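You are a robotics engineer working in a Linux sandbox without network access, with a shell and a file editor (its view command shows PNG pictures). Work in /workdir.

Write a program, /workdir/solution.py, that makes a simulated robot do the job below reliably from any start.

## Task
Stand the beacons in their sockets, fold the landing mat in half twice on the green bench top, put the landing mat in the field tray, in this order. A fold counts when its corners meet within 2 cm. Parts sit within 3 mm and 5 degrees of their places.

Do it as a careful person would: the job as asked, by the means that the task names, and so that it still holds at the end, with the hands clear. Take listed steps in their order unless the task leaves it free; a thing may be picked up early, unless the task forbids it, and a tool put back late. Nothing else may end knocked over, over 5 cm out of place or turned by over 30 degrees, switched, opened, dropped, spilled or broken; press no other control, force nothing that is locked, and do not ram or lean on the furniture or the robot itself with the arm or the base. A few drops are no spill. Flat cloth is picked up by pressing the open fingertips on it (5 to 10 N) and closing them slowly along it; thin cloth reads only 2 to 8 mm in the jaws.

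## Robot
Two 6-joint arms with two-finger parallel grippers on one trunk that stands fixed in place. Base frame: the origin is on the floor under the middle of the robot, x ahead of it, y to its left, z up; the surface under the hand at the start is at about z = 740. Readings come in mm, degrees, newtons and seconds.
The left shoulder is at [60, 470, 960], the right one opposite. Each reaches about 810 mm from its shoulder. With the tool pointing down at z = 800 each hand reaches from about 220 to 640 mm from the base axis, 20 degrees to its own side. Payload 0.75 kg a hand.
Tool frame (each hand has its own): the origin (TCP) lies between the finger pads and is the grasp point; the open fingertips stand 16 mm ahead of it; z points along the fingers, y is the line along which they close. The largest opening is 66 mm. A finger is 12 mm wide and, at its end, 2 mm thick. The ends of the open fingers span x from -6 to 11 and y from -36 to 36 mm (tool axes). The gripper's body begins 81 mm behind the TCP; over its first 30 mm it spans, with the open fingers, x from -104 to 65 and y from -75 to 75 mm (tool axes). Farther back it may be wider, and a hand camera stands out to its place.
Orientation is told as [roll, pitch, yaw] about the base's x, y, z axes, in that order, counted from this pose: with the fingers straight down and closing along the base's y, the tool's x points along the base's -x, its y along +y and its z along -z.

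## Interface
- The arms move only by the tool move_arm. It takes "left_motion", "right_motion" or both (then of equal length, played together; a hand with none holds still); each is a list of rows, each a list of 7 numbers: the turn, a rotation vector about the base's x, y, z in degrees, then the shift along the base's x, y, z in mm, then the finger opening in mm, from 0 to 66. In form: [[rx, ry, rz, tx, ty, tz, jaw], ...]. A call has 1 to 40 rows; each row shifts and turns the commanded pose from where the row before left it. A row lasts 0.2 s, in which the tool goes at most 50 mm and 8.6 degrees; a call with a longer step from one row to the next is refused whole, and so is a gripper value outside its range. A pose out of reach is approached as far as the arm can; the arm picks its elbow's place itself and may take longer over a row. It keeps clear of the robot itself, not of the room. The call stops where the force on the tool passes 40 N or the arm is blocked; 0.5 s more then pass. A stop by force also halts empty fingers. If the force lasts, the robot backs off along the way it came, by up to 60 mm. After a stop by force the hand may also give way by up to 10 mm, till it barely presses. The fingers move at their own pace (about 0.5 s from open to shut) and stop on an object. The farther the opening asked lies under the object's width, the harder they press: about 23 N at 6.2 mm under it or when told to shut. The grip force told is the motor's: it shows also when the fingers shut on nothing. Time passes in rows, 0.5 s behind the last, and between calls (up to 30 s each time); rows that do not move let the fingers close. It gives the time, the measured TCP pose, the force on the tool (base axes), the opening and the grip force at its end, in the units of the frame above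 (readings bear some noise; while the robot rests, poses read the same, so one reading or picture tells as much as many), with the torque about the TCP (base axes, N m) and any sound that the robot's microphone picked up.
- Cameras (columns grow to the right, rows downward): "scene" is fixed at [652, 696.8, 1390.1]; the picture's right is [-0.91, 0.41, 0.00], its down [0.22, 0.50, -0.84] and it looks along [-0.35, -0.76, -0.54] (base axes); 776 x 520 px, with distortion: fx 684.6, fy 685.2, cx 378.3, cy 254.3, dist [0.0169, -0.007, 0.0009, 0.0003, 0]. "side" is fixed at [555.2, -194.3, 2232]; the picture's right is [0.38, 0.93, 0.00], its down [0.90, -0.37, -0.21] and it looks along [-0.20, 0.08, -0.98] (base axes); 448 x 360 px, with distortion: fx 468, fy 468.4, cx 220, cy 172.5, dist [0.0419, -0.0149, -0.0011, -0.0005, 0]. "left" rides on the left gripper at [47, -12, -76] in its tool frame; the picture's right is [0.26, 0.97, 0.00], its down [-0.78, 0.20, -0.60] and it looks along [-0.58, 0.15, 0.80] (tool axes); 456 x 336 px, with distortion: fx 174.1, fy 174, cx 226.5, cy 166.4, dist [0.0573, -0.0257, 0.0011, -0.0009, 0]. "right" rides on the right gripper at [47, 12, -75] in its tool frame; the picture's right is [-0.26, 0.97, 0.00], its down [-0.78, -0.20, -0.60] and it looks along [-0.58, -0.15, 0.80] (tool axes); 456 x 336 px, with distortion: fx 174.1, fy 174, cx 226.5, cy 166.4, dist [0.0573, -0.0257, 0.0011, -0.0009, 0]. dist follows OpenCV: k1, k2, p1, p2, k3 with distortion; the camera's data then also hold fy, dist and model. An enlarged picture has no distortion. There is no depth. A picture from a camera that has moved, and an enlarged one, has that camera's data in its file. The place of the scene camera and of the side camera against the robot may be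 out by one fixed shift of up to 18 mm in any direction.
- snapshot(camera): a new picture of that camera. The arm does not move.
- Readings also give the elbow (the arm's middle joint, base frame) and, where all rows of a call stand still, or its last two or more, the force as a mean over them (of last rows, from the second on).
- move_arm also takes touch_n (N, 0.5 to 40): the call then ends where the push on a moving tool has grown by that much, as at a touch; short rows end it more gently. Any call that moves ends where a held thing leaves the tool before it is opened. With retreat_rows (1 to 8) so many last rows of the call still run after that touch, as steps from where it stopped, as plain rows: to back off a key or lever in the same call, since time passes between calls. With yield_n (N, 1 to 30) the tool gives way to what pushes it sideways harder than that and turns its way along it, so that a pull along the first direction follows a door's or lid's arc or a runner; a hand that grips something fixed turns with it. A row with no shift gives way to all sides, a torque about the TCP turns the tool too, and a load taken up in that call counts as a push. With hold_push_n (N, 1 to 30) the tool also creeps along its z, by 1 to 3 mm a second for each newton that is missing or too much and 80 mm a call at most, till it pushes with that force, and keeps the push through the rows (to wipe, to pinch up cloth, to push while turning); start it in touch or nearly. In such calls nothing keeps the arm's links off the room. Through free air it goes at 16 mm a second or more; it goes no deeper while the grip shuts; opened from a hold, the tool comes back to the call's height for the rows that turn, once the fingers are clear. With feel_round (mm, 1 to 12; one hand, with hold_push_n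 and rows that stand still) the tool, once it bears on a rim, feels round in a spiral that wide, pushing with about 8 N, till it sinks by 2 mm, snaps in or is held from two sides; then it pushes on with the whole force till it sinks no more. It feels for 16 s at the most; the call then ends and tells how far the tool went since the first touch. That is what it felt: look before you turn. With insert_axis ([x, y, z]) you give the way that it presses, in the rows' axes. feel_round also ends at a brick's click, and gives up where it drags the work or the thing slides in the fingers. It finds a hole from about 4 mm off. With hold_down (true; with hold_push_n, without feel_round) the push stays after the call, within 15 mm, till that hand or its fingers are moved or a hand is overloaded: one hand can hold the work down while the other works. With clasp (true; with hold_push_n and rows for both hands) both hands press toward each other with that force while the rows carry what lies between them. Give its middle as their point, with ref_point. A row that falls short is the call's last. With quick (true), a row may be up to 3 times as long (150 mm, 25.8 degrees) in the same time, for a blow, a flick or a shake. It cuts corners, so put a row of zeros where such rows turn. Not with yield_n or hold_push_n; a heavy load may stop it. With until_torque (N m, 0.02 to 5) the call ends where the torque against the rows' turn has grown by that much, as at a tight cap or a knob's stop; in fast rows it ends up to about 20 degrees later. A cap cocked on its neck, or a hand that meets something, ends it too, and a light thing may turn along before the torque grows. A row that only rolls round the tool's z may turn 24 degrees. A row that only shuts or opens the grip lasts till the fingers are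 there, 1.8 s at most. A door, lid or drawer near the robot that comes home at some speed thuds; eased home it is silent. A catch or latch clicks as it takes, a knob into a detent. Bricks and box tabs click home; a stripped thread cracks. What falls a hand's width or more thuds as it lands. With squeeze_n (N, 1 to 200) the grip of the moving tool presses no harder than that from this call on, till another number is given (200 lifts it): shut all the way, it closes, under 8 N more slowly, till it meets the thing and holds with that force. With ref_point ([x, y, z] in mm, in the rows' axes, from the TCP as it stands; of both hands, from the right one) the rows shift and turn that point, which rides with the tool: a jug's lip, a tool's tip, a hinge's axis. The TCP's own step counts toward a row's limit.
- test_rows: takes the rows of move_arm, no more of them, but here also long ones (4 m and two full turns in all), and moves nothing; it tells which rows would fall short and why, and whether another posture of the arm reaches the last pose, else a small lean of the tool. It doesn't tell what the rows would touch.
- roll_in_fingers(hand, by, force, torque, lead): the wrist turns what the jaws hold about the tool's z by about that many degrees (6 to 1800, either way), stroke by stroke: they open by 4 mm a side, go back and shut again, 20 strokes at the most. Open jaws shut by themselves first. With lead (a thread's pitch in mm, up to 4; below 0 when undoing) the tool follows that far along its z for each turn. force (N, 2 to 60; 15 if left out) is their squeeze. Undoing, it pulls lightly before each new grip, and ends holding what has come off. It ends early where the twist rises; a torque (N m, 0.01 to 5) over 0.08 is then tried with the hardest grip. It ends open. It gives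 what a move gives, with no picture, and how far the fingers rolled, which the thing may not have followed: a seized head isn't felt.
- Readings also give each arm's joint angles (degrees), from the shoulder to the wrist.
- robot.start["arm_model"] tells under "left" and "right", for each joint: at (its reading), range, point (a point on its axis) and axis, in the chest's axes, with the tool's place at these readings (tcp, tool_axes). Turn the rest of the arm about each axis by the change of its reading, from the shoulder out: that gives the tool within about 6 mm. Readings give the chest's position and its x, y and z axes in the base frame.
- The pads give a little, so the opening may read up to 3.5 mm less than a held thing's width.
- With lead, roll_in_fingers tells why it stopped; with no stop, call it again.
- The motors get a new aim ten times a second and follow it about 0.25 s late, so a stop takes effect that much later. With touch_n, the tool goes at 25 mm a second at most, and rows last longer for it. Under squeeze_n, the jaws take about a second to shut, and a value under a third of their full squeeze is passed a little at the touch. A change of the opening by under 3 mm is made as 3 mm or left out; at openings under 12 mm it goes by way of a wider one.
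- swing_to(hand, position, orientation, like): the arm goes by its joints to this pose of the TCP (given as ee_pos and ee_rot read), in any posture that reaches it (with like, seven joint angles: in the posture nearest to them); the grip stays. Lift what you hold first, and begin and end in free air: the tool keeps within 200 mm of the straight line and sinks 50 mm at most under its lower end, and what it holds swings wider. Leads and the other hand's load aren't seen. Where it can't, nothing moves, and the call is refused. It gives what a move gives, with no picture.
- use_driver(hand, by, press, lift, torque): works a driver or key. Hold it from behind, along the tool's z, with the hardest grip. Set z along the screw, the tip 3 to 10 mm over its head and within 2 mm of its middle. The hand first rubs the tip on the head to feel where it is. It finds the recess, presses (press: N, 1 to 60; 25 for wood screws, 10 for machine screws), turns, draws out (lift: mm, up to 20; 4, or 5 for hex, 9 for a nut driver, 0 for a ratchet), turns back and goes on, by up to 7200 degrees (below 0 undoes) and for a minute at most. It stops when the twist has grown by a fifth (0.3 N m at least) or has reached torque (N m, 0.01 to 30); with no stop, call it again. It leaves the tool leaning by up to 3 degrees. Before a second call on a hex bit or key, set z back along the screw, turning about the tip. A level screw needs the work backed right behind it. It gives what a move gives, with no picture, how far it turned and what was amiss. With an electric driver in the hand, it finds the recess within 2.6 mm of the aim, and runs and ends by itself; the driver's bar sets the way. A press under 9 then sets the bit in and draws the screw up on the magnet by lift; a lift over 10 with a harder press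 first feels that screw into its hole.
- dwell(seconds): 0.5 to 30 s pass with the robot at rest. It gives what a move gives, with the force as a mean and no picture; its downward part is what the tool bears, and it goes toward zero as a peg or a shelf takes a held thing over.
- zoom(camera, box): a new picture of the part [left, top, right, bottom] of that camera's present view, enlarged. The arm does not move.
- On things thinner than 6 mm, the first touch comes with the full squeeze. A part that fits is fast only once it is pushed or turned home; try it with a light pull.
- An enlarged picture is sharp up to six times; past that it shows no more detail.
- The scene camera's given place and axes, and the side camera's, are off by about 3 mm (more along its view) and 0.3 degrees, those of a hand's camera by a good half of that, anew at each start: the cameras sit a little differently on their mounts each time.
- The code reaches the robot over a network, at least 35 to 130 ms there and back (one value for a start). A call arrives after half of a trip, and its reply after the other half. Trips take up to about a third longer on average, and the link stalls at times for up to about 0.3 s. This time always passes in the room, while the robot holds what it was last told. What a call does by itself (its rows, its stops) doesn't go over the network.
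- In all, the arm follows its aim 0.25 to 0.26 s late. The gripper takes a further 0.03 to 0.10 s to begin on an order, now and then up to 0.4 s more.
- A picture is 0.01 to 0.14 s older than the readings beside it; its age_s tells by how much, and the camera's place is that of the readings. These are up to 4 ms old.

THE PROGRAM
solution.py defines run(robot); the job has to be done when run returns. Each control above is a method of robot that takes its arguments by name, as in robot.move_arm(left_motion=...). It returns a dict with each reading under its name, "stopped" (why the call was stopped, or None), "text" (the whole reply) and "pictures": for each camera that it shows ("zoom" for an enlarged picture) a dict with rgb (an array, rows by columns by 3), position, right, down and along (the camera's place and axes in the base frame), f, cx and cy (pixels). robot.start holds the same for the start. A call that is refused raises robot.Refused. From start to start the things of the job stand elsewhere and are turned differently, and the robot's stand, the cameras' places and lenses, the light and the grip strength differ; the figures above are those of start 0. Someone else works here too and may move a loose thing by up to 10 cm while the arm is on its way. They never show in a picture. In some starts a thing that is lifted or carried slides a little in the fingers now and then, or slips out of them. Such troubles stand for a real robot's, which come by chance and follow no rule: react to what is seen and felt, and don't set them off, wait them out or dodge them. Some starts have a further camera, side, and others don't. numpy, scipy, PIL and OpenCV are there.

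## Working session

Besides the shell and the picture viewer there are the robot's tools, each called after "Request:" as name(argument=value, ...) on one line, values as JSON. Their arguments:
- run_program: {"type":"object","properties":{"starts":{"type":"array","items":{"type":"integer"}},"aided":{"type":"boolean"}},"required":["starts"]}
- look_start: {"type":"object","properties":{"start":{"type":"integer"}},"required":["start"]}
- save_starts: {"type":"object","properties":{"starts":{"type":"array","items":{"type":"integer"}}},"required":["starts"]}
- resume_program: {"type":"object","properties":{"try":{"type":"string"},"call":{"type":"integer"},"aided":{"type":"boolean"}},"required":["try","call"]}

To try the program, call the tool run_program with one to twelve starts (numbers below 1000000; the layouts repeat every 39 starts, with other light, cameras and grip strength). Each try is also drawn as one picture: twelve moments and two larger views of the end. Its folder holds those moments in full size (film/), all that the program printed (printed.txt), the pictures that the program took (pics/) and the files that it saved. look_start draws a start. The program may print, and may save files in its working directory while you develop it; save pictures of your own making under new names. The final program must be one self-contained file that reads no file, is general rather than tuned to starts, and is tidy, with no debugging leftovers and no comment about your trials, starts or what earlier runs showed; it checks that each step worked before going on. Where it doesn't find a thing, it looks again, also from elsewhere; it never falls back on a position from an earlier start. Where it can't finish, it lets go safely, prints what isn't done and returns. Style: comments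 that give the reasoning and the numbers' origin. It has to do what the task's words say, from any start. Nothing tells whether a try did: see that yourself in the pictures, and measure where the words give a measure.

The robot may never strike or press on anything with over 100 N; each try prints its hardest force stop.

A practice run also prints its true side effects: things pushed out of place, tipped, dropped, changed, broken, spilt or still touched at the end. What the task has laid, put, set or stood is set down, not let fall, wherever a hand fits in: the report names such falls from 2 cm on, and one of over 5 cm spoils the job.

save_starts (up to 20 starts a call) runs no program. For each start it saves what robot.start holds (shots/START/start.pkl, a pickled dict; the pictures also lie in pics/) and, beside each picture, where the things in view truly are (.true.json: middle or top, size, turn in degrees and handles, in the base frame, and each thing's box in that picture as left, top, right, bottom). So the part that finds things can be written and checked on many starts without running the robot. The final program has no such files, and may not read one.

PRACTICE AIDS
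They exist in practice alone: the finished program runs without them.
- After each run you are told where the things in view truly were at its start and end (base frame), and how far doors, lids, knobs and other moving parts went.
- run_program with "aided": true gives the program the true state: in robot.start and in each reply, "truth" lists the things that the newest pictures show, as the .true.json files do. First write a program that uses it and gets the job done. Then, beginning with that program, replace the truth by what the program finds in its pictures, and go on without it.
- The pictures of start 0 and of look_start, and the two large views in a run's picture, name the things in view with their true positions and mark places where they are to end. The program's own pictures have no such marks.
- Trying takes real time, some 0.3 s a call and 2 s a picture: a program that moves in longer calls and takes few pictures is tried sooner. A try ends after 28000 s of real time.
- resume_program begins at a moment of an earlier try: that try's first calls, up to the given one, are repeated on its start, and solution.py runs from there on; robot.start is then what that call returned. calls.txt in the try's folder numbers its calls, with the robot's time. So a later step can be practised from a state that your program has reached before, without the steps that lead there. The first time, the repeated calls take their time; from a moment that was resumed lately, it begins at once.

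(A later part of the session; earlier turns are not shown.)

```bash
cd /workdir && ls && wc -l src/*.py && cat src/60_fold.py
```

```text
__pycache__
build.py
dev
pics
runs
shots
solution.py
src
start0
view
   79 src/05_dev.py
  156 src/10_geometry.py
  252 src/20_vision.py
  196 src/22_kit.py
   64 src/25_mat.py
  183 src/30_rig.py
   86 src/35_room.py
  257 src/40_beacons.py
  162 src/50_pinch.py
  271 src/60_fold.py
 1706 total


# ---------------------------------------------------------------- steps 2 and 3: the mat

OPEN_EDGE = 318.0      # x of the strip's open edge: a hand that leans there clears the robot's stand
MIDLINE = 120.0        # y of the strip's middle: as far left as the right hand can lay it
DIP_JAWS = 54.0


class Folding:
    """Spreads the mat, folds it twice and takes it to the tray. The mat lies rumpled, with a
    corner turned over, so it is first hung up by its near edge and laid down flat."""

    def __init__(self, rig, room):
        self.rig, self.room = rig, room
        self.pincher = Pincher(rig, room)

    def look(self, *region):
        self.rig.park()
        mat = self.room.look_at_mat(*region)
        if mat.outline is None:
            raise Trouble("the mat was not found")
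        return mat

    def move(self, poses, **options):
        """Carry the mat through a list of poses of both hands."""
        self.rig.follow({side: [pose[side] for pose in poses] for side in poses[0]}, again=2, **options)
        self.check(poses[0])

    def check(self, sides):
        if any(self.rig.opening(side) < CLOTH for side in sides):
            raise Trouble("the mat slipped out of the fingers")

    # ---- spreading

    @staticmethod
    def near_holds(mat):
        corners = sorted(sorted(mat.corners(), key=lambda c: c.tip[0])[:2], key=lambda c: -c.tip[1])
        return {side: Hold(c.tip, way(heading_of(c.inward) - 45 * OUTWARD[side]),
                           way(heading_of(c.inward) + 45 * OUTWARD[side]), jaws={'left': 54.0, 'right': 44.0}[side], outside={'left': 4.0, 'right': -6.0}[side]).within_reach(side)
                for side, c in zip(SIDES, corners)}

    def slide(self, side, point, by):
        """Draw the mat over the bench by a fingertip pressed on it."""
        rig = self.rig
        point, by = at_height(point, BENCH + 1), at_height(by, 0)
        farthest = max(point, point + by, key=lambda p: norm(p - SHOULDER[side]))
        pose = tips_at(point, reaching(side, farthest, tool_axes(heading_of(point + by / 2 - SHOULDER[side]))).R)
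        rig.go({side: pose.shifted(100 * UP)}, step=48.0, jaws={side: 14})
        rig.hand_view(side, self.room.marks)
        for height in (45, 16):
            rig.go({side: pose.shifted(height * UP)})
        rig.hold_still([side], 10, hold_push_n=4, insert_axis=DOWN)
        start = rig.pose(side)
        rig.go({side: start.shifted(by)}, step=10.0, hold_push_n=4, insert_axis=DOWN)
        self.room.forget_mat()
        say('SLIDE', rnd(point), rnd(by), 'went', rnd(rig.pose(side).p - start.p), 'z', rnd(rig.tips(side)[2] - BENCH, 1))  #DEV
        rig.rise([side], 80, 30.0)

    def draw_clear(self, mat, holds, lack):
        """Draw the mat away from the robot's stand by its far side; pushing would crease it."""
        far = sorted(sorted(mat.corners(), key=lambda c: c.tip[0])[2:], key=lambda c: -c.tip[1])
        point = far[0].tip + 85 * unit(far[1].tip - far[0].tip) + 26 * unit(holds["left"].tip - far[0].tip)
        pull = unit(sum(max(lack[side], 0) * unit(point - holds[side].tip) for side in SIDES))
        self.slide("left", point, pull * (max(lack.values()) + 22) / pull[0])

    def take_near_edge(self):
        for _ in range(4):
            mat = self.look()
            holds = self.near_holds(mat)
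            lack = {side: 9 - stand_clearance(hold.pose()) for side, hold in holds.items()}
            if max(lack.values()) < 0:
                return self.pincher.take(holds)
            self.draw_clear(mat, holds, lack)
        raise Trouble("the mat lies too close to the robot")

    @staticmethod
    def abreast(span, y, x, height):
        """Both hands side by side, `span` apart, as they hold the mat's full width."""
        return {side: reaching(side, np.array([x, y + out * span / 2, BENCH + height]), tool_axes(-90 * out))
                for side, out in OUTWARD.items()}

    def carry(self, span, y, points, step):
        self.move([self.abreast(span, y, *point) for point in points], step=step)

    def spread(self, span):
        """Hang the mat up, far out, and draw it toward the robot so that it lands edge first."""
        rig = self.rig
        self.move([{side: rig.pose(side).shifted([30, 0, 130]) for side in SIDES}], step=30.0)
        self.move([self.abreast(span - 20, 60, 420, 290), self.abreast(span - 10, 10, 490, 365), self.abreast(span, 10, 590, 355)], step=30.0)
        rig.hold_still(SIDES, 5)
        self.carry(span, 10, ((487, 275), (390, 210), (290, 125)), 25.0)

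    # ---- folding

    def let_go(self, jaws):
        self.rig.set_jaws(dict.fromkeys(SIDES, jaws))
        self.rig.rise(SIDES, 90, 20.0)

    def fold_once(self):
        rig = self.rig
        holds = self.take_near_edge()
        span = MAT - sum(hold.inset for hold in holds.values()) - 3
        self.spread(span)
        dev_state(rig, 'LAID')  #DEV
        self.move([self.abreast(span, 10, 255, 240), self.abreast(span, 30, 235, 345), self.abreast(span, MIDLINE, 228, 340)], step=20.0)
        rig.hold_still(SIDES, 7)
        dev_state(rig, 'HANG1')  #DEV
        self.carry(span, MIDLINE, ((331, 260), (428, 195), (505, 135), (OPEN_EDGE + 249, 118)), 25.0)
        dev_state(rig, 'HALF', (230, -160), (420, 280))  #DEV
        targets = {side: np.array([OPEN_EDGE, MIDLINE + out * (MAT / 2 - 5)]) for side, out in OUTWARD.items()}
        tabs = {side: hold.inset + 3 * (side == "left") for side, hold in holds.items()}
        half = (MAT - holds["left"].bite) / 2

        def over(back, height):
            edge = targets["left"] - targets["right"]
            along, extra = unit(edge), max(0.0, norm(edge) - sum(tabs.values()) - span - 3) / 2
            return {side: reaching(side, at_height(targets[side] - out * (tabs[side] + extra) * along - back * left_of(along), BENCH + height),
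                                   tool_axes(heading_of(-out * along))) for side, out in OUTWARD.items()}

        def arc(angle):
            forward, height = (half - 14) * way(angle)
            return half - forward, height

        for points, radius in (((arc(100), arc(80)), 80), ((arc(50),), 45), (((40, 58),), 22), (((22, 32),), 22), (((15, 18),), 16)):
            self.move([over(*point) for point in points], step=22.0)
            for side, out in OUTWARD.items():
                tip = corner_near(rig.hand_view(side)[0], targets[side], np.array([-1.0, out]), radius)
                targets[side] = targets[side] if tip is None else tip
                say('AIM', side, tip is not None, rnd(targets[side]), 'nearest true', rnd(own()[3 if out > 0 else 2, :2] - targets[side]), 'upper', rnd(own()[0 if out > 0 else 1] - [*rig.tips(side)[:2], 0]))  #DEV
            if points[0][1] < 40: dev_state(rig, 'AIM%d' % points[0][1], hands=SIDES)  #DEV
        self.move([over(5, 10)])
        rig.settle(over(4, 8), within=2.5, degrees=2, tries=2)
        dev_state(rig, 'BEFORE', hands=SIDES)  #DEV
        self.let_go(12)

    def bench_edge(self):
        """The y of the bench's left edge, from the left hand's camera."""
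        rig = self.rig
        rig.go({"left": Pose(np.array([330.0, 420.0, 960.0]), tool_axes(0, -12))}, step=48.0)
        view = rig.hand_view("left", self.room.marks)[0]
        plan = Plan([view], (300, 200), (560, 760))
        green = morph(plan.masks[GREEN], cv2.MORPH_OPEN, 5)
        ends = len(green) - green[::-1].argmax(0)
        seen = green.any(0) & plan.known[np.minimum(ends + 12, len(green) - 1), np.arange(len(ends))]
        save_plan('benchedge', plan)  #DEV
        return plan.low[1] + np.median(ends[seen])

    def take_overhang(self, point):
        """Take the strip's overhanging end by its faces: the outer finger dips under it."""
        rig = self.rig
        R = turn([-DEV['dip'], 0, 0]) @ tool_axes(0)

        def at(point, back):
            return tips_at(at_height(point, BENCH) + (DEV['tab'] - back) * R[:, 2] - (DIP_JAWS / 2 - 9) * R[:, 1], R)

        rig.go({"left": at(point, 100)}, step=48.0, jaws={"left": DIP_JAWS}, squeeze_n=20)
        for back in (100, 62, 38):
            rig.go({"left": at(point, back)})
            plan = Plan([rig.hand_view("left", self.room.marks if back == 100 else None)[0]], point - 110, point + 110)
            orange = np.argwhere(morph(plan.masks[ORANGE], cv2.MORPH_OPEN, 1))[:, ::-1] + plan.low
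            end = orange[orange[:, 1] > orange[np.abs(orange[:, 0] - point[0]) < 20, 1].max() - 30]
            x = np.percentile(end[:, 0], 0.5) - HEM + DEV['offset'] if back == 100 else point[0]
            point = np.array([x, end[np.abs(end[:, 0] - x) < 8, 1].max() + HEM])
            save_plan('over', plan, [], [point]); say('  overhang d%d' % DEV['n'], rnd(point), 'true pair', rnd(own()[[0, 3]] - [*point, 0]))  #DEV
        rig.go({"left": at(point, 16)}, step=12.0)
        rig.go({"left": at(point, 0)}, step=8.0)
        rig.settle({"left": at(point, 0)}, within=3, degrees=3, tries=2)
        dev_state(rig, 'ASTRIDE', hands=['left']); say('  off (tool)', rnd((rig.pose('left').p - at(point, 0).p) @ R, 1))  #DEV
        rig.play({"left": [(np.zeros(3), np.array([0, 1.0, 0.5]) * (jaw > 0), jaw) for jaw in (46, 38, 30, 22, 14, 0, 0)]})
        if rig.readings["left_finger_force"] < 12:
            rig.play({"left": [(np.zeros(3), np.zeros(3), jaw) for jaw in (3.5, 0.0)]})
        dev_state(rig, 'GRASPED', hands=['left']); say('  jaws', rig.opening('left'), 'rel', rnd(own()[[0, 3]] + [0, 0, 740] - rig.tips('left')))  #DEV
        self.check(["left"])

    def fold_again(self, strip):
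        rig = self.rig
        corners = sorted((c.tip for c in strip.corners()), key=lambda p: -p[1])
        pair, crease = sorted(corners[:2], key=lambda p: p[0])
        edge = self.bench_edge()
        say('EDGE', rnd(edge), 'true', rnd(DEV['frame'][0][0] + 975 + DEV['frame'][0][1][1]))  #DEV
        lengthwise = unit(pair + crease - sum(corners[2:]))
        press = (pair + crease) / 2 - 55 * lengthwise
        self.slide("left", press, [np.clip(385 - press[0], -30, 30), edge + DEV['over'] - 55 - press[1]])
        dev_state(rig, 'OVERHANG', (250, edge - 370), (520, edge + 60)); say('  over', rnd(own()[[0, 3], 1] - edge), 'errs', rnd([own()[0] - own()[3], own()[1] - own()[2]]))  #DEV
        self.take_overhang(np.array([385 - norm(crease - pair) / 2 + DEV['offset'], edge + DEV['over']]))
        start, offset = rig.tips("left")[:2], rig.tips("left")[0] - own()[[0, 3], 0].mean()
        target = own()[[1, 2], :2].mean(0)
        lengthwise = unit(own()[[0, 3], :2].mean(0) - target)
        radius = ((start - target) @ lengthwise - DEV['tab']) / 2

        def over(back, height, tilt):
            point = at_height(target - offset * left_of(lengthwise) + (DEV['tab'] + back) * lengthwise, BENCH + height)
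            poses = [tips_at(point, turn(-(tilt + less) * at_height(-left_of(lengthwise), 0)) @ tool_axes(heading_of(-left_of(lengthwise)))) for less in range(0, 41, 4)]
            return {"left": next((pose for pose in poses if reach_to_spare("left", pose) > 15), poses[-1])}

        def arc(angle):
            forward, height = (radius - DEV['slack']) * way(angle)
            return over(radius + forward, height, np.clip(90 - angle, -40, 40))

        self.move([arc(20), arc(45), arc(70), arc(90)], step=18.0)
        dev_state(rig, 'ARC90', (250, edge - 370), (520, edge - 50), hands=['left']); say('  rel', rnd(own()[[0, 3]] + [0, 0, 740] - rig.tips('left')))  #DEV
        target = own()[[1, 2], :2].mean(0)
        self.move([arc(112), arc(135)], step=18.0)
        dev_state(rig, 'ARC135', hands=['left']); say('  rel', rnd(own()[[0, 3]] + [0, 0, 740] - rig.tips('left')))  #DEV
        for back, height in ((28, 62), (12, 32)):
            target = own()[[1, 2], :2].mean(0)
            self.move([over(back, height, -40)], step=15.0)
            dev_state(rig, 'H%d' % height, hands=['left']); say('  rel', rnd(own()[[0, 3]] + [0, 0, 740] - rig.tips('left')))  #DEV
        target = own()[[1, 2], :2].mean(0)
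        self.move([over(2, 15, -40)])
        rig.settle(over(0, 12, -40), within=2.5, degrees=3, tries=2)
        dev_state(rig, 'PLACED', target - [60, 60], target + [200, 220], hands=['left']); say('  rel', rnd(own() + [0, 0, 740] - rig.tips('left')), 'offset', rnd(offset))  #DEV
        rig.set_jaws({"left": 14})
        rig.go({"left": rig.pose("left").shifted(-45 * rig.pose("left").R[:, 2])}, step=12.0)
        dev_state(rig, 'RELEASED', hands=['left'])  #DEV
        rig.rise(["left"], 90, 20.0)

    def squeeze(self, tip, inward, jaws, floor=BENCH, sides=SIDES):
        """With the outer finger on a corner that stands out, shut the fingers."""
        rig = self.rig
        options = [(side, Hold(tip + jaws / 2 * inward, sense * left_of(inward), inward, 0.0, jaws=jaws, tilt=0.0, floor=floor, on_edge=False).within_reach(side))
                   for side in sides for sense in (1, -1) if sense * left_of(inward) @ unit(tip - SHOULDER[side][:2]) > -0.3]
        side, hold = min(options, key=lambda o: abs(o[1].lean) + 20 * max(0, 18 - reach_to_spare(o[0], o[1].pose())))
        self.pincher.press(self.pincher.come_down({side: hold}))
        brief(rig, 'DOWN %s %s %.0f off %s tilt %.1f T %.2f' % (side, rnd(inward, 2), jaws, rnd(rig.tips(side)[:2] - hold.edge), np.degrees(np.arcsin(rig.pose(side).R[:, 2] @ at_height(inward, 0))), np.array(rig.readings[side + "_torque"]) @ hold.axis), side)  #DEV
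        rig.play({side: [(np.zeros(3), np.zeros(3), jaw) for jaw in (*np.arange(jaws - 4, 13, -4), 0, 0)]},
                 hold_push_n=PUSH, insert_axis=DOWN)
        brief(rig, 'SHUT %.1f' % rig.opening(side), side)  #DEV
        rig.rise([side], floor - BENCH + 9, 10.0)
        rig.set_jaws({side: 14})
        rig.rise([side], 70, 20.0)
        self.room.forget_mat()

    # ---- into the tray

    def hand_over(self, packet):
        """Slide the packet to where the right hand reaches it."""
        press = packet.middle - [0, 30]
        self.slide("left", press, [385, -50] - press)

    def stow(self, packet):
        """Taken by a closed side, the packet trails with its layers in place."""
        rig, room = self.rig, self.room
        corners = sorted((c.tip for c in packet.corners()), key=lambda p: -p[0] if DEV['side'] == 'far' else p[1])
        middle = np.mean(corners[:2], 0)
        inward = left_of(unit(corners[0] - corners[1]))
        inward *= np.sign(inward @ (packet.middle - middle))
        depth = (np.mean(corners[2:], 0) - middle) @ inward
        room.look_at_tray()
        level = DEV['stow'] > 40
        self.pincher.take({"right": Hold(middle, -left_of(inward), inward, 0.0, jaws=DEV['stow'], tilt=3.5 * level, outside=6.0).within_reach("right")}, level=level)
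        dev_state(rig, 'TAKEN', hands=['right']); report('S0=')  #DEV
        tray, start = room.tray, rig.tips("right")[:2] - room.tray.middle
        start = np.array([start @ tray.ahead, start @ left_of(tray.ahead)])
        end = np.array([12.0, -(depth / 2 + 12)])
        lefts = np.linspace(start[1], end[1], 30)[1:]
        trailer, poses = rig.tips("right")[:2] + 0.7 * depth * inward, []
        for left in lefts:
            point = tray.middle + np.interp(left, (150, start[1]), (end[0], start[0])) * tray.ahead + left * left_of(tray.ahead)
            trailer = point + 0.7 * depth * unit(trailer - point)
            height = np.interp(left, (end[1], end[1] + 15, 0, 150, 235), (26, 36, 54, 54, 22))
            poses.append({"right": reaching("right", at_height(point, BENCH + height), tool_axes(heading_of(trailer - point) - 90))})
        k = int((lefts > 190).sum())
        self.move(poses[:k], step=20.0)
        dev_state(rig, 'RIM', (300, tray.middle[1] + 120), (560, tray.middle[1] + 400)); report('S1=')  #DEV
        self.move(poses[k:], step=20.0)
        rig.settle({"right": poses[-1]["right"].shifted(-10 * UP)}, within=3, degrees=2)
        dev_state(rig, 'THERE'); report('S2=')  #DEV
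        rig.set_jaws({"right": 20})
        rig.rise(["right"], 90, 20.0)
```

View /workdir/view/a.png

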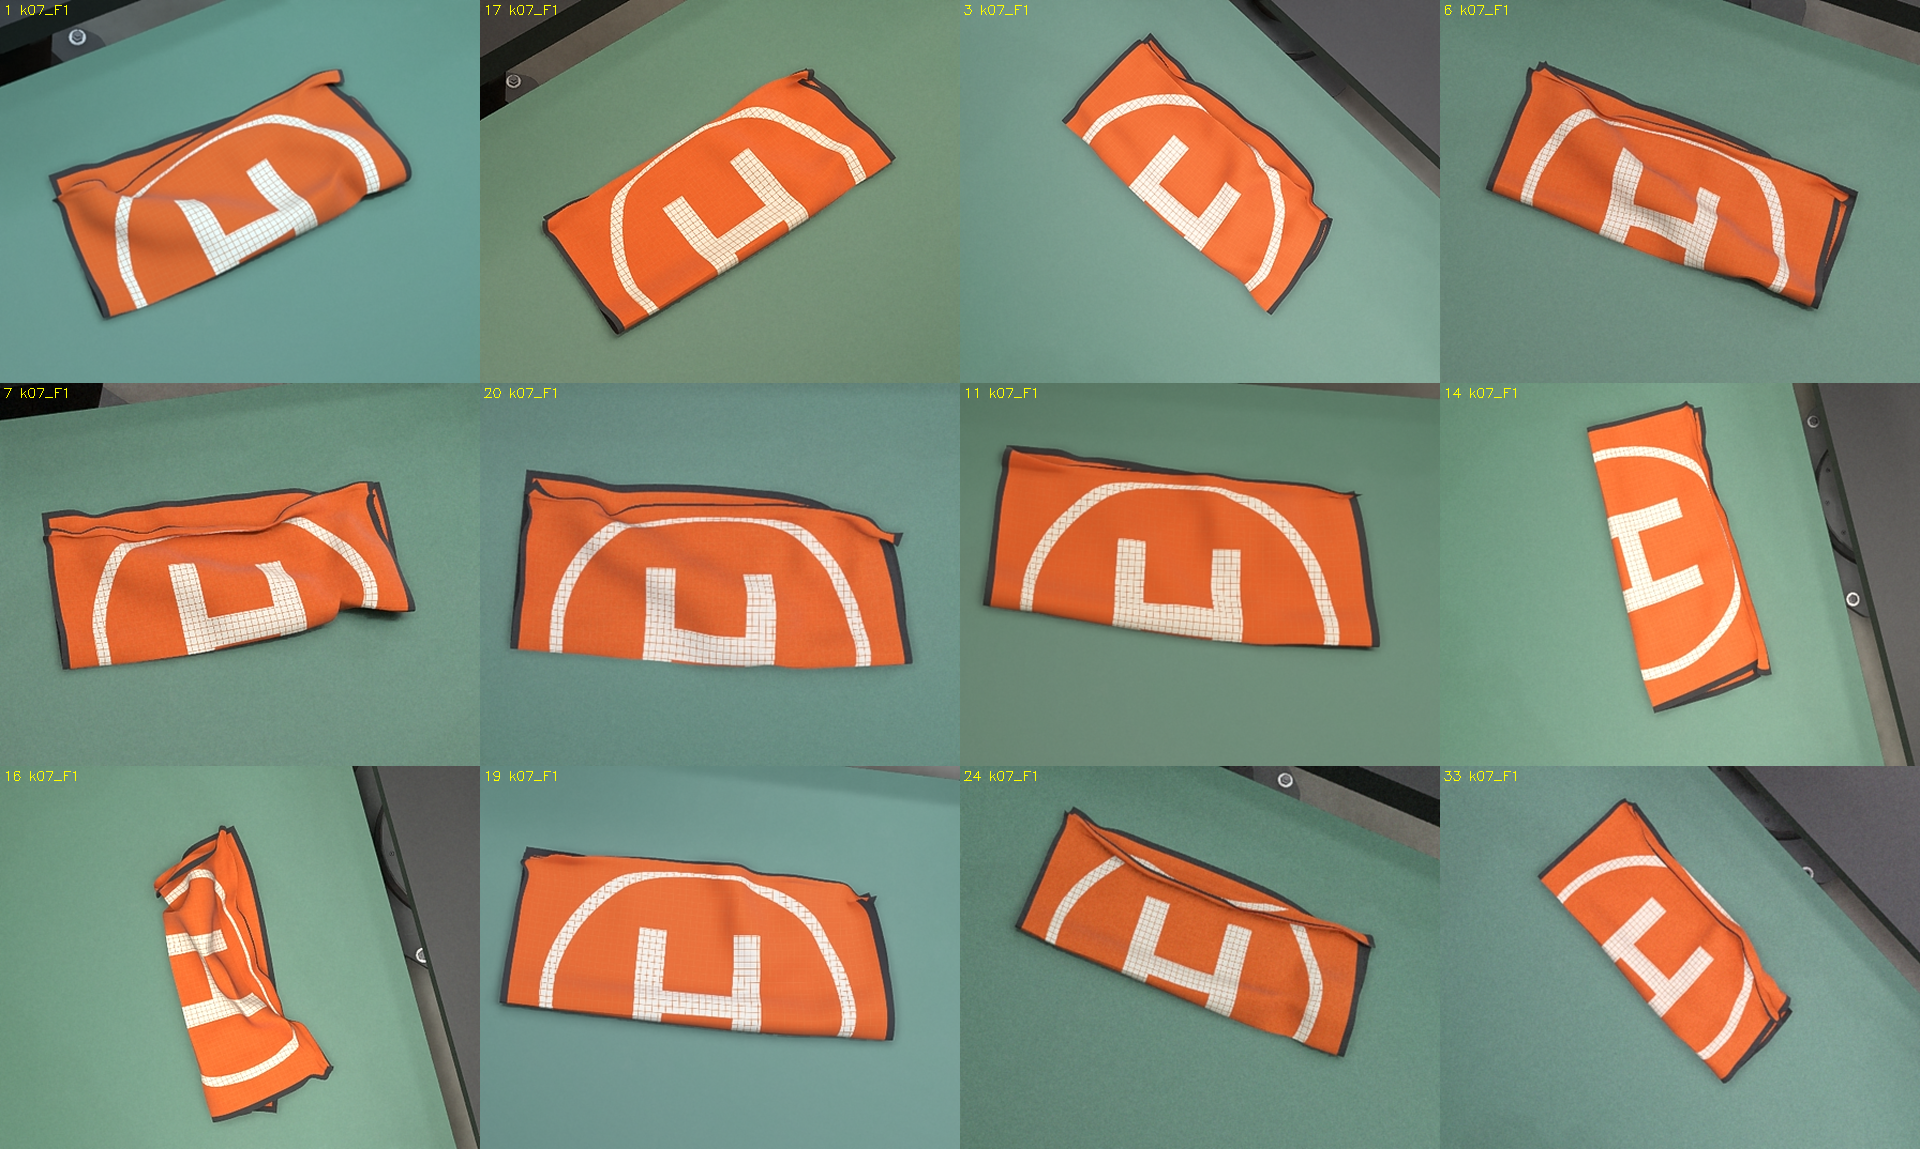

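```bash
cd /workdir && cat src/05_dev.py src/10_geometry.py src/50_pinch.py
```

```text
import pickle, os, time, re
DEV = dict(calls=0, n=0, truth=None, quiet=False)
def rnd(v, k=0):
    import numpy as np
    v = np.round(np.asarray(v, float), k)
    return (v.astype(int) if k == 0 else v).tolist()
def say(*a):
    with open('log.txt', 'a') as f: print(*a, file=f)
def log_move(rig, rows, options):
    r = rig.readings; out = []
    for h in rows:
        P = rig.pose(h); e = Rotation.from_matrix(P.R @ FINGERS_DOWN).as_euler('xyz', degrees=True)
        out.append(('%s %s %s F%s o%.1f g%.0f' % (h[0], rnd(P.p, 1), rnd(e, 1), rnd(r[h + '_force']), r[h + '_opening'], r[h + '_finger_force'])).replace(', ', ','))
    DEV['calls'] += 1
    n = len(next(iter(rows.values())))
    if r['clock'] - DEV.get('clock', 0) < 0.2 * n + 0.3 or 'short' in r['text'] or 'left the' in r['text']: say('  TEXT', n, 'rows:', ' / '.join(l for l in r['text'].splitlines() if not re.match(r'(left_|right_|chest|clock)', l))[:400])
    DEV['clock'] = r['clock']
    say(' %d t=%.0f' % (DEV['calls'], r['clock']), ' | '.join(out), ' '.join(k for k in options if k != 'insert_axis'), (r['stopped'] or '')[:110], r.get('sound') or '')
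def log_truth(reply):
    DEV['calls'] += 1
    t = reply.get('truth')
    if t:
        t = t['things'] if isinstance(t, dict) else t
        DEV['truth'] = t
        for m in t:
            if m['name'] == 'landing mat' and m['own_corners'] != DEV.get('mat'):
                DEV['mat'] = m['own_corners']; say('  TRUE mat', rnd(m['own_corners']), 'top', m['top_z'], 'open', m['lies_open'])
def log_fit(rig, side, view, marks, fit):
    say(('  fit d%d %s %s %s sd%s %d/%d' % (DEV['n'] + 1, side, rnd(fit.turn, 1), rnd(fit.shift), rnd(fit.spread[:3], 1) + rnd(fit.spread[3:]), fit.met.sum(), fit.in_sight.sum())).replace(', ', ','))
    im = view.rgb.copy(); uv = marks_in_picture(view, marks)[1]
    for (u, v), ok in zip(uv[fit.in_sight], fit.met[fit.in_sight]): cv2.circle(im, (int(round(u)), int(round(v))), 1, (0, 0, 255) if ok else (255, 0, 255), -1)
    save('fit_' + side, im)
def save(name, im):
    DEV['n'] += 1
    cv2.imwrite('d%03d_%s.png' % (DEV['n'], name), np.clip(im, 0, 255).astype(np.uint8)[..., ::-1])
def save_plan(name, plan, lines=(), dots=()):
    im = np.clip(plan.rgb, 0, 255).astype(np.uint8)
    for l in lines: cv2.polylines(im, [np.round(np.asarray(l) - plan.low).astype(np.int32)], False, (0, 255, 255), 1)
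    for d in dots: cv2.circle(im, tuple(int(x) for x in np.round(np.asarray(d)[:2] - plan.low)), 3, (255, 0, 255), -1)
    save(name, im.transpose(1, 0, 2)[::-1, ::-1])
def log_dome(view, foot, uv, offset):
    if norm(foot - view.eye) > 400: return
    say('  dome d%d' % (DEV['n'] + 1), rnd(foot, 1), 'n', len(offset), 'rms %.2f' % np.sqrt(np.mean(offset**2)))
    if DEV['quiet']: return
    im = cv2.resize(view.rgb, None, fx=2, fy=2, interpolation=cv2.INTER_CUBIC)
    cv2.polylines(im, [np.round(silhouette(view, foot + BEACON) * 2 + 0.5).astype(np.int32)], True, (0, 255, 255), 1)
    for u, v in uv: cv2.circle(im, (int(round(2 * u + .5)), int(round(2 * v + .5))), 1, (0, 0, 255), -1)
    save('dome', im)
def own():
    """True corners in the program's frame."""
    t = np.array(DEV['mat'], float); (y0, d0), (y1, d1) = DEV['frame']
    t[:, :2] += d0 + np.outer((t[:, 1] - y0) / (y1 - y0), d1 - d0); t[:, 2] -= 740
    return t
def set_frame(room, mat):
    ty = min((-445, -495, -545), key=lambda y: abs(y - room.tray.origin[1])); c0 = np.array(DEV['mat'][0][:2])
    seen = min((c.tip for c in mat.corners()), key=lambda p: np.linalg.norm(p - c0)); d0 = room.tray.origin - [273, ty]
    DEV['frame'] = (ty, d0), (c0[1], (seen - c0 + d0) / 2 if np.linalg.norm(seen - c0 - d0) < 14 else d0); say('frame', rnd(d0), rnd(seen - c0))
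def keep(tag, rig, views, **extra):
    DEV['k'] = DEV.get('k', 0) + 1
    d = dict(views=[{k: v for k, v in w.__dict__.items() if k not in ('smooth', 'masks', 'levels')} for w in views], own=own() if 'frame' in DEV and 'mat' in DEV else None,
             tips={s: rig.tips(s) for s in SIDES}, R={s: rig.pose(s).R for s in SIDES}, **extra)
    pickle.dump(d, open('k%02d_%s.pkl' % (DEV['k'], tag), 'wb'))
def spread(t): return max(np.linalg.norm(p - q) for p in t for q in t)
def opened(): return [m for m in DEV['truth'] if m['name'] == 'landing mat'][0]['lies_open']
def dev_state(rig, tag, low=None, high=None, hands=()):
    views = [rig.fixed_view(n, box(low, high)) for n in rig.fixed] if low is not None else []
    views += [rig.hand_view(s)[0] for s in hands]
    if not views: views = [rig.fixed_view(next(iter(rig.fixed)))]
    keep(tag, rig, views); t = own()
    say(tag, rnd(t), 'tips', rnd([rig.tips(s) - [0, 0, 740] for s in SIDES]), 'far %d' % norm(t[2] - t[3]), 'open', opened())
def report(tag):
    t = own(); say(tag, rnd(t - [*t[:, :2].mean(0), 0]), 'at', rnd(t[:, :2].mean(0)), 'spread', rnd(spread(t)), 'flat', rnd(spread(t[:, :2])), 'open', opened())
LAY = {0: [235, 317], 1: [301, 219], 2: [263, 219], 3: [249, 216], 4: [242, 228], 5: [283, 242], 6: [208, 274], 7: [300, 297], 8: [257, 231], 9: [269, 239], 10: [345, 335], 11: [281, 293], 12: [201, 255], 13: [211, 231], 14: [307, 235], 15: [272, 247], 16: [251, 296], 17: [324, 262], 18: [315, 384], 19: [282, 221], 20: [311, 267], 21: [257, 369], 22: [222, 349], 23: [212, 223], 24: [341, 282], 25: [266, 253], 26: [334, 302], 27: [250, 227], 28: [202, 240], 29: [334, 375], 30: [252, 274], 31: [259, 214], 32: [218, 221], 33: [268, 329], 34: [344, 340], 35: [261, 271], 36: [222, 293], 37: [350, 337], 38: [238, 198]}
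def which(robot):
    t = robot.start['truth']; t = t['things'] if isinstance(t, dict) else t
    c = np.array([m for m in t if m['name'] == 'landing mat'][0]['own_corners'])[0, :2]
    return min(LAY, key=lambda k: norm(c - LAY[k]))
def brief(rig, tag, side):
    rig.hand_view(side); t = own(); say('  ' + tag, rnd(t - [*rig.tips(side)[:2], 0]), 'tips', rnd(rig.tips(side) - [0, 0, 740]), 'spread', rnd(spread(t)))
import copy
import itertools
import re
from functools import cached_property
from typing import NamedTuple

import cv2
import numpy as np
from scipy.spatial.transform import Rotation

# Lengths are in mm, angles in degrees, forces in N; places are in the base frame.
BENCH = 740.0            # height of the bench top, from the task
TIP = 16.0               # the fingertips stand this far ahead of the TCP
WIDE = 66.0              # largest opening
UPPER_ARM, FOREARM, WRIST = 305.8, 300.0, 199.7   # link lengths, from the arm model
SHOULDER = {"left": np.array([60.0, 470.0, 960.0]), "right": np.array([60.0, -470.0, 960.0])}
STAND_FRONT, STAND_TOP = 173.0, 846.0             # the robot's own stand, triangulated in pictures
FINGERS_DOWN = np.diag([-1.0, 1.0, -1.0])         # tool axes at roll = pitch = yaw = 0
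UP = np.array([0.0, 0.0, 1.0])


class Pose(NamedTuple):
    """Place of a TCP and the tool's axes (as columns)."""
    p: np.ndarray
    R: np.ndarray

    def shifted(self, by):
        return Pose(self.p + by, self.R)


def unit(v):
    v = np.asarray(v, float)
    return v / max(np.linalg.norm(v), 1e-9)


def norm(v):
    return np.linalg.norm(v, axis=-1)


def at_height(xy, z):
    return np.array([xy[0], xy[1], z], float)


def way(angle):
    """Level unit vector (x, y) of a heading."""
    return np.array([np.cos(np.radians(angle)), np.sin(np.radians(angle))])


def heading_of(v):
    return float(np.degrees(np.arctan2(v[1], v[0])))


def wrap(angle):
    return (angle + 180.0) % 360.0 - 180.0


def left_of(v):
    """The (x, y) vector or vectors turned a quarter turn to the left."""
    return np.stack([-v[..., 1], v[..., 0]], -1)


def turn(vector):
    return Rotation.from_rotvec(vector, degrees=True).as_matrix()


def turn_vector(R):
    return Rotation.from_matrix(R).as_rotvec(degrees=True)


def tool_axes(heading, lean=0.0):
    """Fingers down, the hand camera looking toward `heading`, the fingertips leaning that way by
    `lean`. The lean is about the closing line, so both fingertips stay at one height."""
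    return Rotation.from_euler("yz", [-lean, heading], degrees=True).as_matrix() @ FINGERS_DOWN


def tips_at(point, R):
    """The pose that has the middle between the fingertips at `point`."""
    return Pose(np.asarray(point, float) - TIP * R[:, 2], R)


def reach_to_spare(side, pose):
    """How much farther out the wrist could go. Joint 2 ends with the upper arm 9 degrees above
    level, which shortens the reach for wrists below that line."""
    d = pose.p - WRIST * pose.R[:, 2] - SHOULDER[side]
    out = np.hypot(d[0], d[1])
    if d[2] > out * np.tan(np.radians(9.0)):
        return UPPER_ARM + FOREARM - np.hypot(out, d[2])
    elbow = UPPER_ARM * way(9.0)
    if out < elbow[0]:
        return FOREARM
    return FOREARM - np.hypot(out - elbow[0], d[2] - elbow[1])


def reaching(side, point, R, sideways=False):
    """The pose with the fingertips at `point` and the axes R, tipped away from the shoulder (or
    only along y) by as little as brings it well within reach."""
    axis = at_height(-left_of(unit((point - SHOULDER[side])[:2] * [not sideways, 1])), 0)
    poses = [tips_at(point, turn(tilt * axis) @ R) for tilt in range(0, 57, 4)]
    return next((pose for pose in poses if reach_to_spare(side, pose) > 20), poses[-1])


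# The hand's bulk as boxes in tool axes: finger rail, hand camera, the housing opposite it, wrist.
HAND_BOXES = np.array([[(-35, -76, -125), (30, 76, -81)], [(30, -32, -100), (66, 32, -60)],
                       [(-104, -28, -150), (-35, 28, -81)], [(-40, -45, -230), (40, 45, -125)]], float)
HAND = np.array([corner for low, high in HAND_BOXES for corner in itertools.product(*zip(low, high))])


def stand_clearance(pose):
    corners = pose.p + HAND @ pose.R.T
    return np.maximum(corners[:, 0] - STAND_FRONT, corners[:, 2] - STAND_TOP).min()


def gap_between(a, b):
    """The gap between two hands, from a grid of points in each to the boxes of the other."""
    grid = np.array(list(itertools.product(np.linspace(0, 1, 6), repeat=3)))
    body = np.vstack([low + (high - low) * grid for low, high in HAND_BOXES])

    def one_way(a, b):
        points = ((a.p + body @ a.R.T - b.p) @ b.R)[:, None]
        return norm(points - np.clip(points, HAND_BOXES[:, 0], HAND_BOXES[:, 1])).min()
    return min(one_way(a, b), one_way(b, a))


def elbow_of(side, pose):
    """The elbow's place (elbow up) for a pose."""
    d = pose.p - WRIST * pose.R[:, 2] - SHOULDER[side]
    out, far = np.hypot(d[0], d[1]), min(norm(d), UPPER_ARM + FOREARM - 1)
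    rise = np.arctan2(d[2], out) + np.arccos((UPPER_ARM**2 + far**2 - FOREARM**2) / (2 * UPPER_ARM * far))
    return SHOULDER[side] + UPPER_ARM * at_height(np.cos(rise) * d[:2] / out, np.sin(rise))


def arm_balls(side, pose):
    """Balls (x, y, z, radius) that cover an arm, to tell what it hides from a camera."""
    wrist, elbow = pose.p - WRIST * pose.R[:, 2], elbow_of(side, pose)
    balls = [(*(a + (b - a) * t), 55.0)
             for a, b in ((SHOULDER[side] - 110 * UP, SHOULDER[side]), (SHOULDER[side], elbow), (elbow, wrist))
             for t in np.linspace(0, 1, 8)]
    hand = [(0, 0, -170, 55), (0, 0, -120, 55), (0, 50, -100, 50), (0, -50, -100, 50), (-75, 0, -120, 55),
            (45, 0, -85, 32), (0, 35, -50, 42), (0, -35, -50, 42), (0, 25, -5, 30), (0, -25, -5, 30)]
    return np.array(balls + [(*(pose.p + pose.R @ ball[:3]), ball[3]) for ball in hand])


def hidden(eye, points, balls):
    """Which points an eye cannot see for the balls or for the robot's stand."""
    d = points - eye
    far = norm(d)
    d = d / far[:, None]
    out = np.zeros(len(points), bool)
    for *middle, radius in balls:
        to = np.array(middle) - eye
        along = d @ to
        out |= (along > 0) & (along < far + radius) & (to @ to - along**2 < radius**2)
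    if eye[2] > STAND_TOP:
        crossing = eye[0] + d[:, 0] * (STAND_TOP - eye[2]) / np.minimum(d[:, 2], -1e-6)
        out |= crossing < STAND_FRONT + 4
    return out


# ---------------------------------------------------------------- taking hold of cloth

PINCH_JAWS = 46.0      # narrower pinches only push the cloth together; wider ones crease more of it
OUTSIDE = 4.0          # the outer finger stands on the bench, this far off the edge
INSET = 13.0           # from a corner along its edge: the whole 12 mm finger stays on the cloth
CLOTH = 0.3            # held cloth reads 0.6 mm or more, empty jaws read 0
PUSH = 8.0             # the task's 5 to 10 N
INNER_BEARS = 0.17     # N m: the push on a fingertip 23 mm off the middle gives 0.2 and more


class Hold(NamedTuple):
    """A pinch across an edge of the cloth, `inset` from a corner's tip (0: no corner is near).
    The hand looks along the edge, and comes down with its outer finger lower by `tilt`."""
    tip: np.ndarray
    along: np.ndarray
    inward: np.ndarray
    inset: float = INSET
    lean: float = 0.0
    jaws: float = PINCH_JAWS
    tilt: float = 3.5
    floor: float = BENCH
    on_edge: bool = True
    outside: float = OUTSIDE

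    @property
    def edge(self):
        return self.tip + self.inset * self.along

    @property
    def bite(self):
        """The length of cloth that the pinch takes up."""
        return self.jaws - self.outside

    @property
    def axis(self):
        """Turning about this lowers the inner finger."""
        return at_height(left_of(self.inward), 0)

    def pose(self, height=0.0, more_tilt=0.0):
        middle = self.edge + self.on_edge * (self.jaws / 2 - self.outside) * self.inward
        R = turn(-(self.tilt + more_tilt) * self.axis) @ tool_axes(heading_of(self.along), self.lean)
        return tips_at(at_height(middle, self.floor + height), R)

    def within_reach(self, side):
        """The same pinch with the least lean that lets the arm get there."""
        return min((self._replace(lean=lean) for lean in range(-40, 46, 5)),
                   key=lambda hold: abs(hold.lean) + 20 * max(0, 18 - reach_to_spare(side, hold.pose())))


def corner_near(view, guess, outward, radius):
    """The point of the mat's outline near `guess` that lies farthest `outward`; None if the
    picture doesn't show one with bench round it."""
    plan = Plan([view], guess - 150, guess + 150)
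    outline = Mat(plan).outline
    if outline is None or not (norm(outline - guess) < radius).any():
        return None
    near = outline[norm(outline - guess) < radius]
    tip = near[(near @ outward).argmax()].astype(float)
    save_plan('corner', plan, [outline], [guess, tip]); say('  corner d%d' % DEV['n'], rnd(tip), 'was', rnd(guess))  #DEV
    seen = plan.at(morph(plan.known, cv2.MORPH_ERODE, 3), [tip])[0] > 0.5
    return tip if seen and norm(tip - guess) < radius - 3 else None


def edge_near(view, hold):
    """The hold, shifted so that its outer finger just misses the outermost layer."""
    plan = Plan([view], hold.edge - 110, hold.edge + 110)
    outline = Mat(plan).outline
    if outline is None or not hold.on_edge:
        return hold
    save_plan('edge', plan, [outline], [hold.edge])  #DEV
    across, along = (outline - hold.edge) @ hold.inward, (outline - hold.edge) @ hold.along
    near = (np.abs(along) < 9) & (np.abs(across) < 25) & (plan.at(morph(plan.known, cv2.MORPH_ERODE, 3), outline) > 0.5)
    if near.sum() < 8:
        return hold
    say('  edge d%d off %.1f' % (DEV['n'], np.percentile(across[near], 20)))  #DEV
    return hold._replace(tip=hold.tip + np.percentile(across[near], 20) * hold.inward)


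class Pincher:
    """Pinches edges of the mat with one hand or with both at once."""

    def __init__(self, rig, room):
        self.rig, self.room = rig, room

    def pinch(self, holds, level=True):
        rig = self.rig
        holds = self.come_down(holds)
        self.level(holds) if level else self.press(holds, 3.0)
        if DEV.get('down'): brief(rig, 'DOWN', list(holds)[-1])  #DEV
        rig.play({side: [(np.zeros(3), np.zeros(3), jaw) for jaw in (*(hold.jaws - np.arange(4, 25, 4)), 0, 0)]
                  for side, hold in holds.items()}, hold_push_n=PUSH if level else 3.0, insert_axis=DOWN)
        if DEV.get('down'): brief(rig, 'SHUT %.1f' % rig.opening(list(holds)[-1]), list(holds)[-1])  #DEV
        self.room.forget_mat()
        return holds

    def take(self, holds, level=True):
        """Pinch and ease off the bench. Returns the holds, with the insets as they came out."""
        rig, taken = self.rig, {}
        for attempt in range(3):
            wanted = self.pinch({side: hold for side, hold in holds.items() if side not in taken}, level or attempt > 0)
            insets = {side: (rig.tips(side)[:2] - hold.tip) @ hold.along for side, hold in wanted.items()}
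            weak = [side for side in wanted if rig.readings[side + "_finger_force"] < 12]
            if weak:      # the gripper stopped at the first touch
                rig.play({side: [(np.zeros(3), np.zeros(3), jaw) for jaw in (3.5, 0.0)] for side in weak})
            rig.rise(wanted, 20, 12.0)
            say('PINCH', [(s, rig.opening(s), rig.readings[s + '_finger_force'], rnd(insets[s]), rnd(rig.tips(s))) for s in wanted])  #DEV
            taken.update({side: hold._replace(inset=insets[side]) for side, hold in wanted.items()
                          if rig.opening(side) > CLOTH})
            if len(taken) == len(holds):
                return taken
            holds = {**holds, **wanted}
        raise Trouble("the mat could not be pinched")

    def come_down(self, holds):
        """Close in on the edges by the hands' own pictures. The hands only sink and untilt, since
        the joints' friction shifts a hand whenever it reverses."""
        rig, room = self.rig, self.room
        rig.rise(holds, 70)
        rig.go({side: hold.pose(80, 2) for side, hold in holds.items()}, step=48.0,
               jaws={side: hold.jaws for side, hold in holds.items()}, squeeze_n=20)
        for side, hold in holds.items():
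            view = rig.hand_view(side, room.marks)[0]
            tip = corner_near(view, hold.tip, -np.sign(hold.inset) * hold.along - hold.inward, 60) if hold.inset else None
            holds[side] = edge_near(view, hold) if tip is None else hold._replace(tip=tip)
        rig.go({side: hold.pose(45, 2) for side, hold in holds.items()})
        holds = {side: edge_near(rig.hand_view(side, room.marks)[0], hold) for side, hold in holds.items()}
        for height, tilt in ((28, 1.5), (20, 1.0), (15, 0.5), (12, 0.0)):
            rig.go({side: hold.pose(height, tilt) for side, hold in holds.items()})
        return holds

    def press(self, sides, push=PUSH):
        """The soft arm needs some 25 mm of creep to cross the gap and build up the push."""
        rig = self.rig
        for _ in range(3):
            if not rig.hold_still(sides, 13, hold_push_n=push, hold_down=True, insert_axis=DOWN):
                break

    def level(self, holds):
        """A pinch needs both fingertips down, which takes the closing line level within a degree;
        the readings don't tell it that well. So each hand lands on its outer finger and rolls
        until the torque shows that the inner one bears."""
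        rig = self.rig
        self.press(holds)
        rolls, rolled = dict.fromkeys(holds, 0.7), dict.fromkeys(holds, 0)
        for _ in range(18):
            rig.play({side: [(rolls[side] * hold.axis, np.zeros(3), hold.jaws)] + [(np.zeros(3), np.zeros(3), hold.jaws)] * 2
                      for side, hold in holds.items()}, hold_push_n=PUSH, hold_down=True, insert_axis=DOWN)
            for side, hold in holds.items():
                bears = np.array(rig.readings[side + "_torque"]) @ hold.axis < -INNER_BEARS
                DEV.setdefault('T' + side, []).append((rnd(np.degrees(np.arcsin(rig.pose(side).R[:, 2] @ at_height(hold.inward, 0))), 1), rnd(100 * np.array(rig.readings[side + "_torque"]) @ hold.axis)))  #DEV
                if rolls[side] < 0:
                    rolls[side] = 0.7
                elif rolls[side] and bears:      # at the very first step it may have borne all along
                    rolls[side] = 0.0 if rolled[side] else -3.5
                rolled[side] += 1
            if not any(rolls.values()):
                break
        for side in holds:      # the touch also tells the hand's true height
            say('  LEVEL', side, 'z', rnd(rig.tips(side)[2] - BENCH, 1), 'off', rnd((rig.tips(side)[:2] - holds[side].edge) @ holds[side].inward - holds[side].on_edge * (holds[side].jaws / 2 - holds[side].outside), 1), DEV.pop('T' + side))  #DEV
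            rig.error[side] = rig.error[side].shifted((holds[side].floor - rig.tips(side)[2]) * UP)
```

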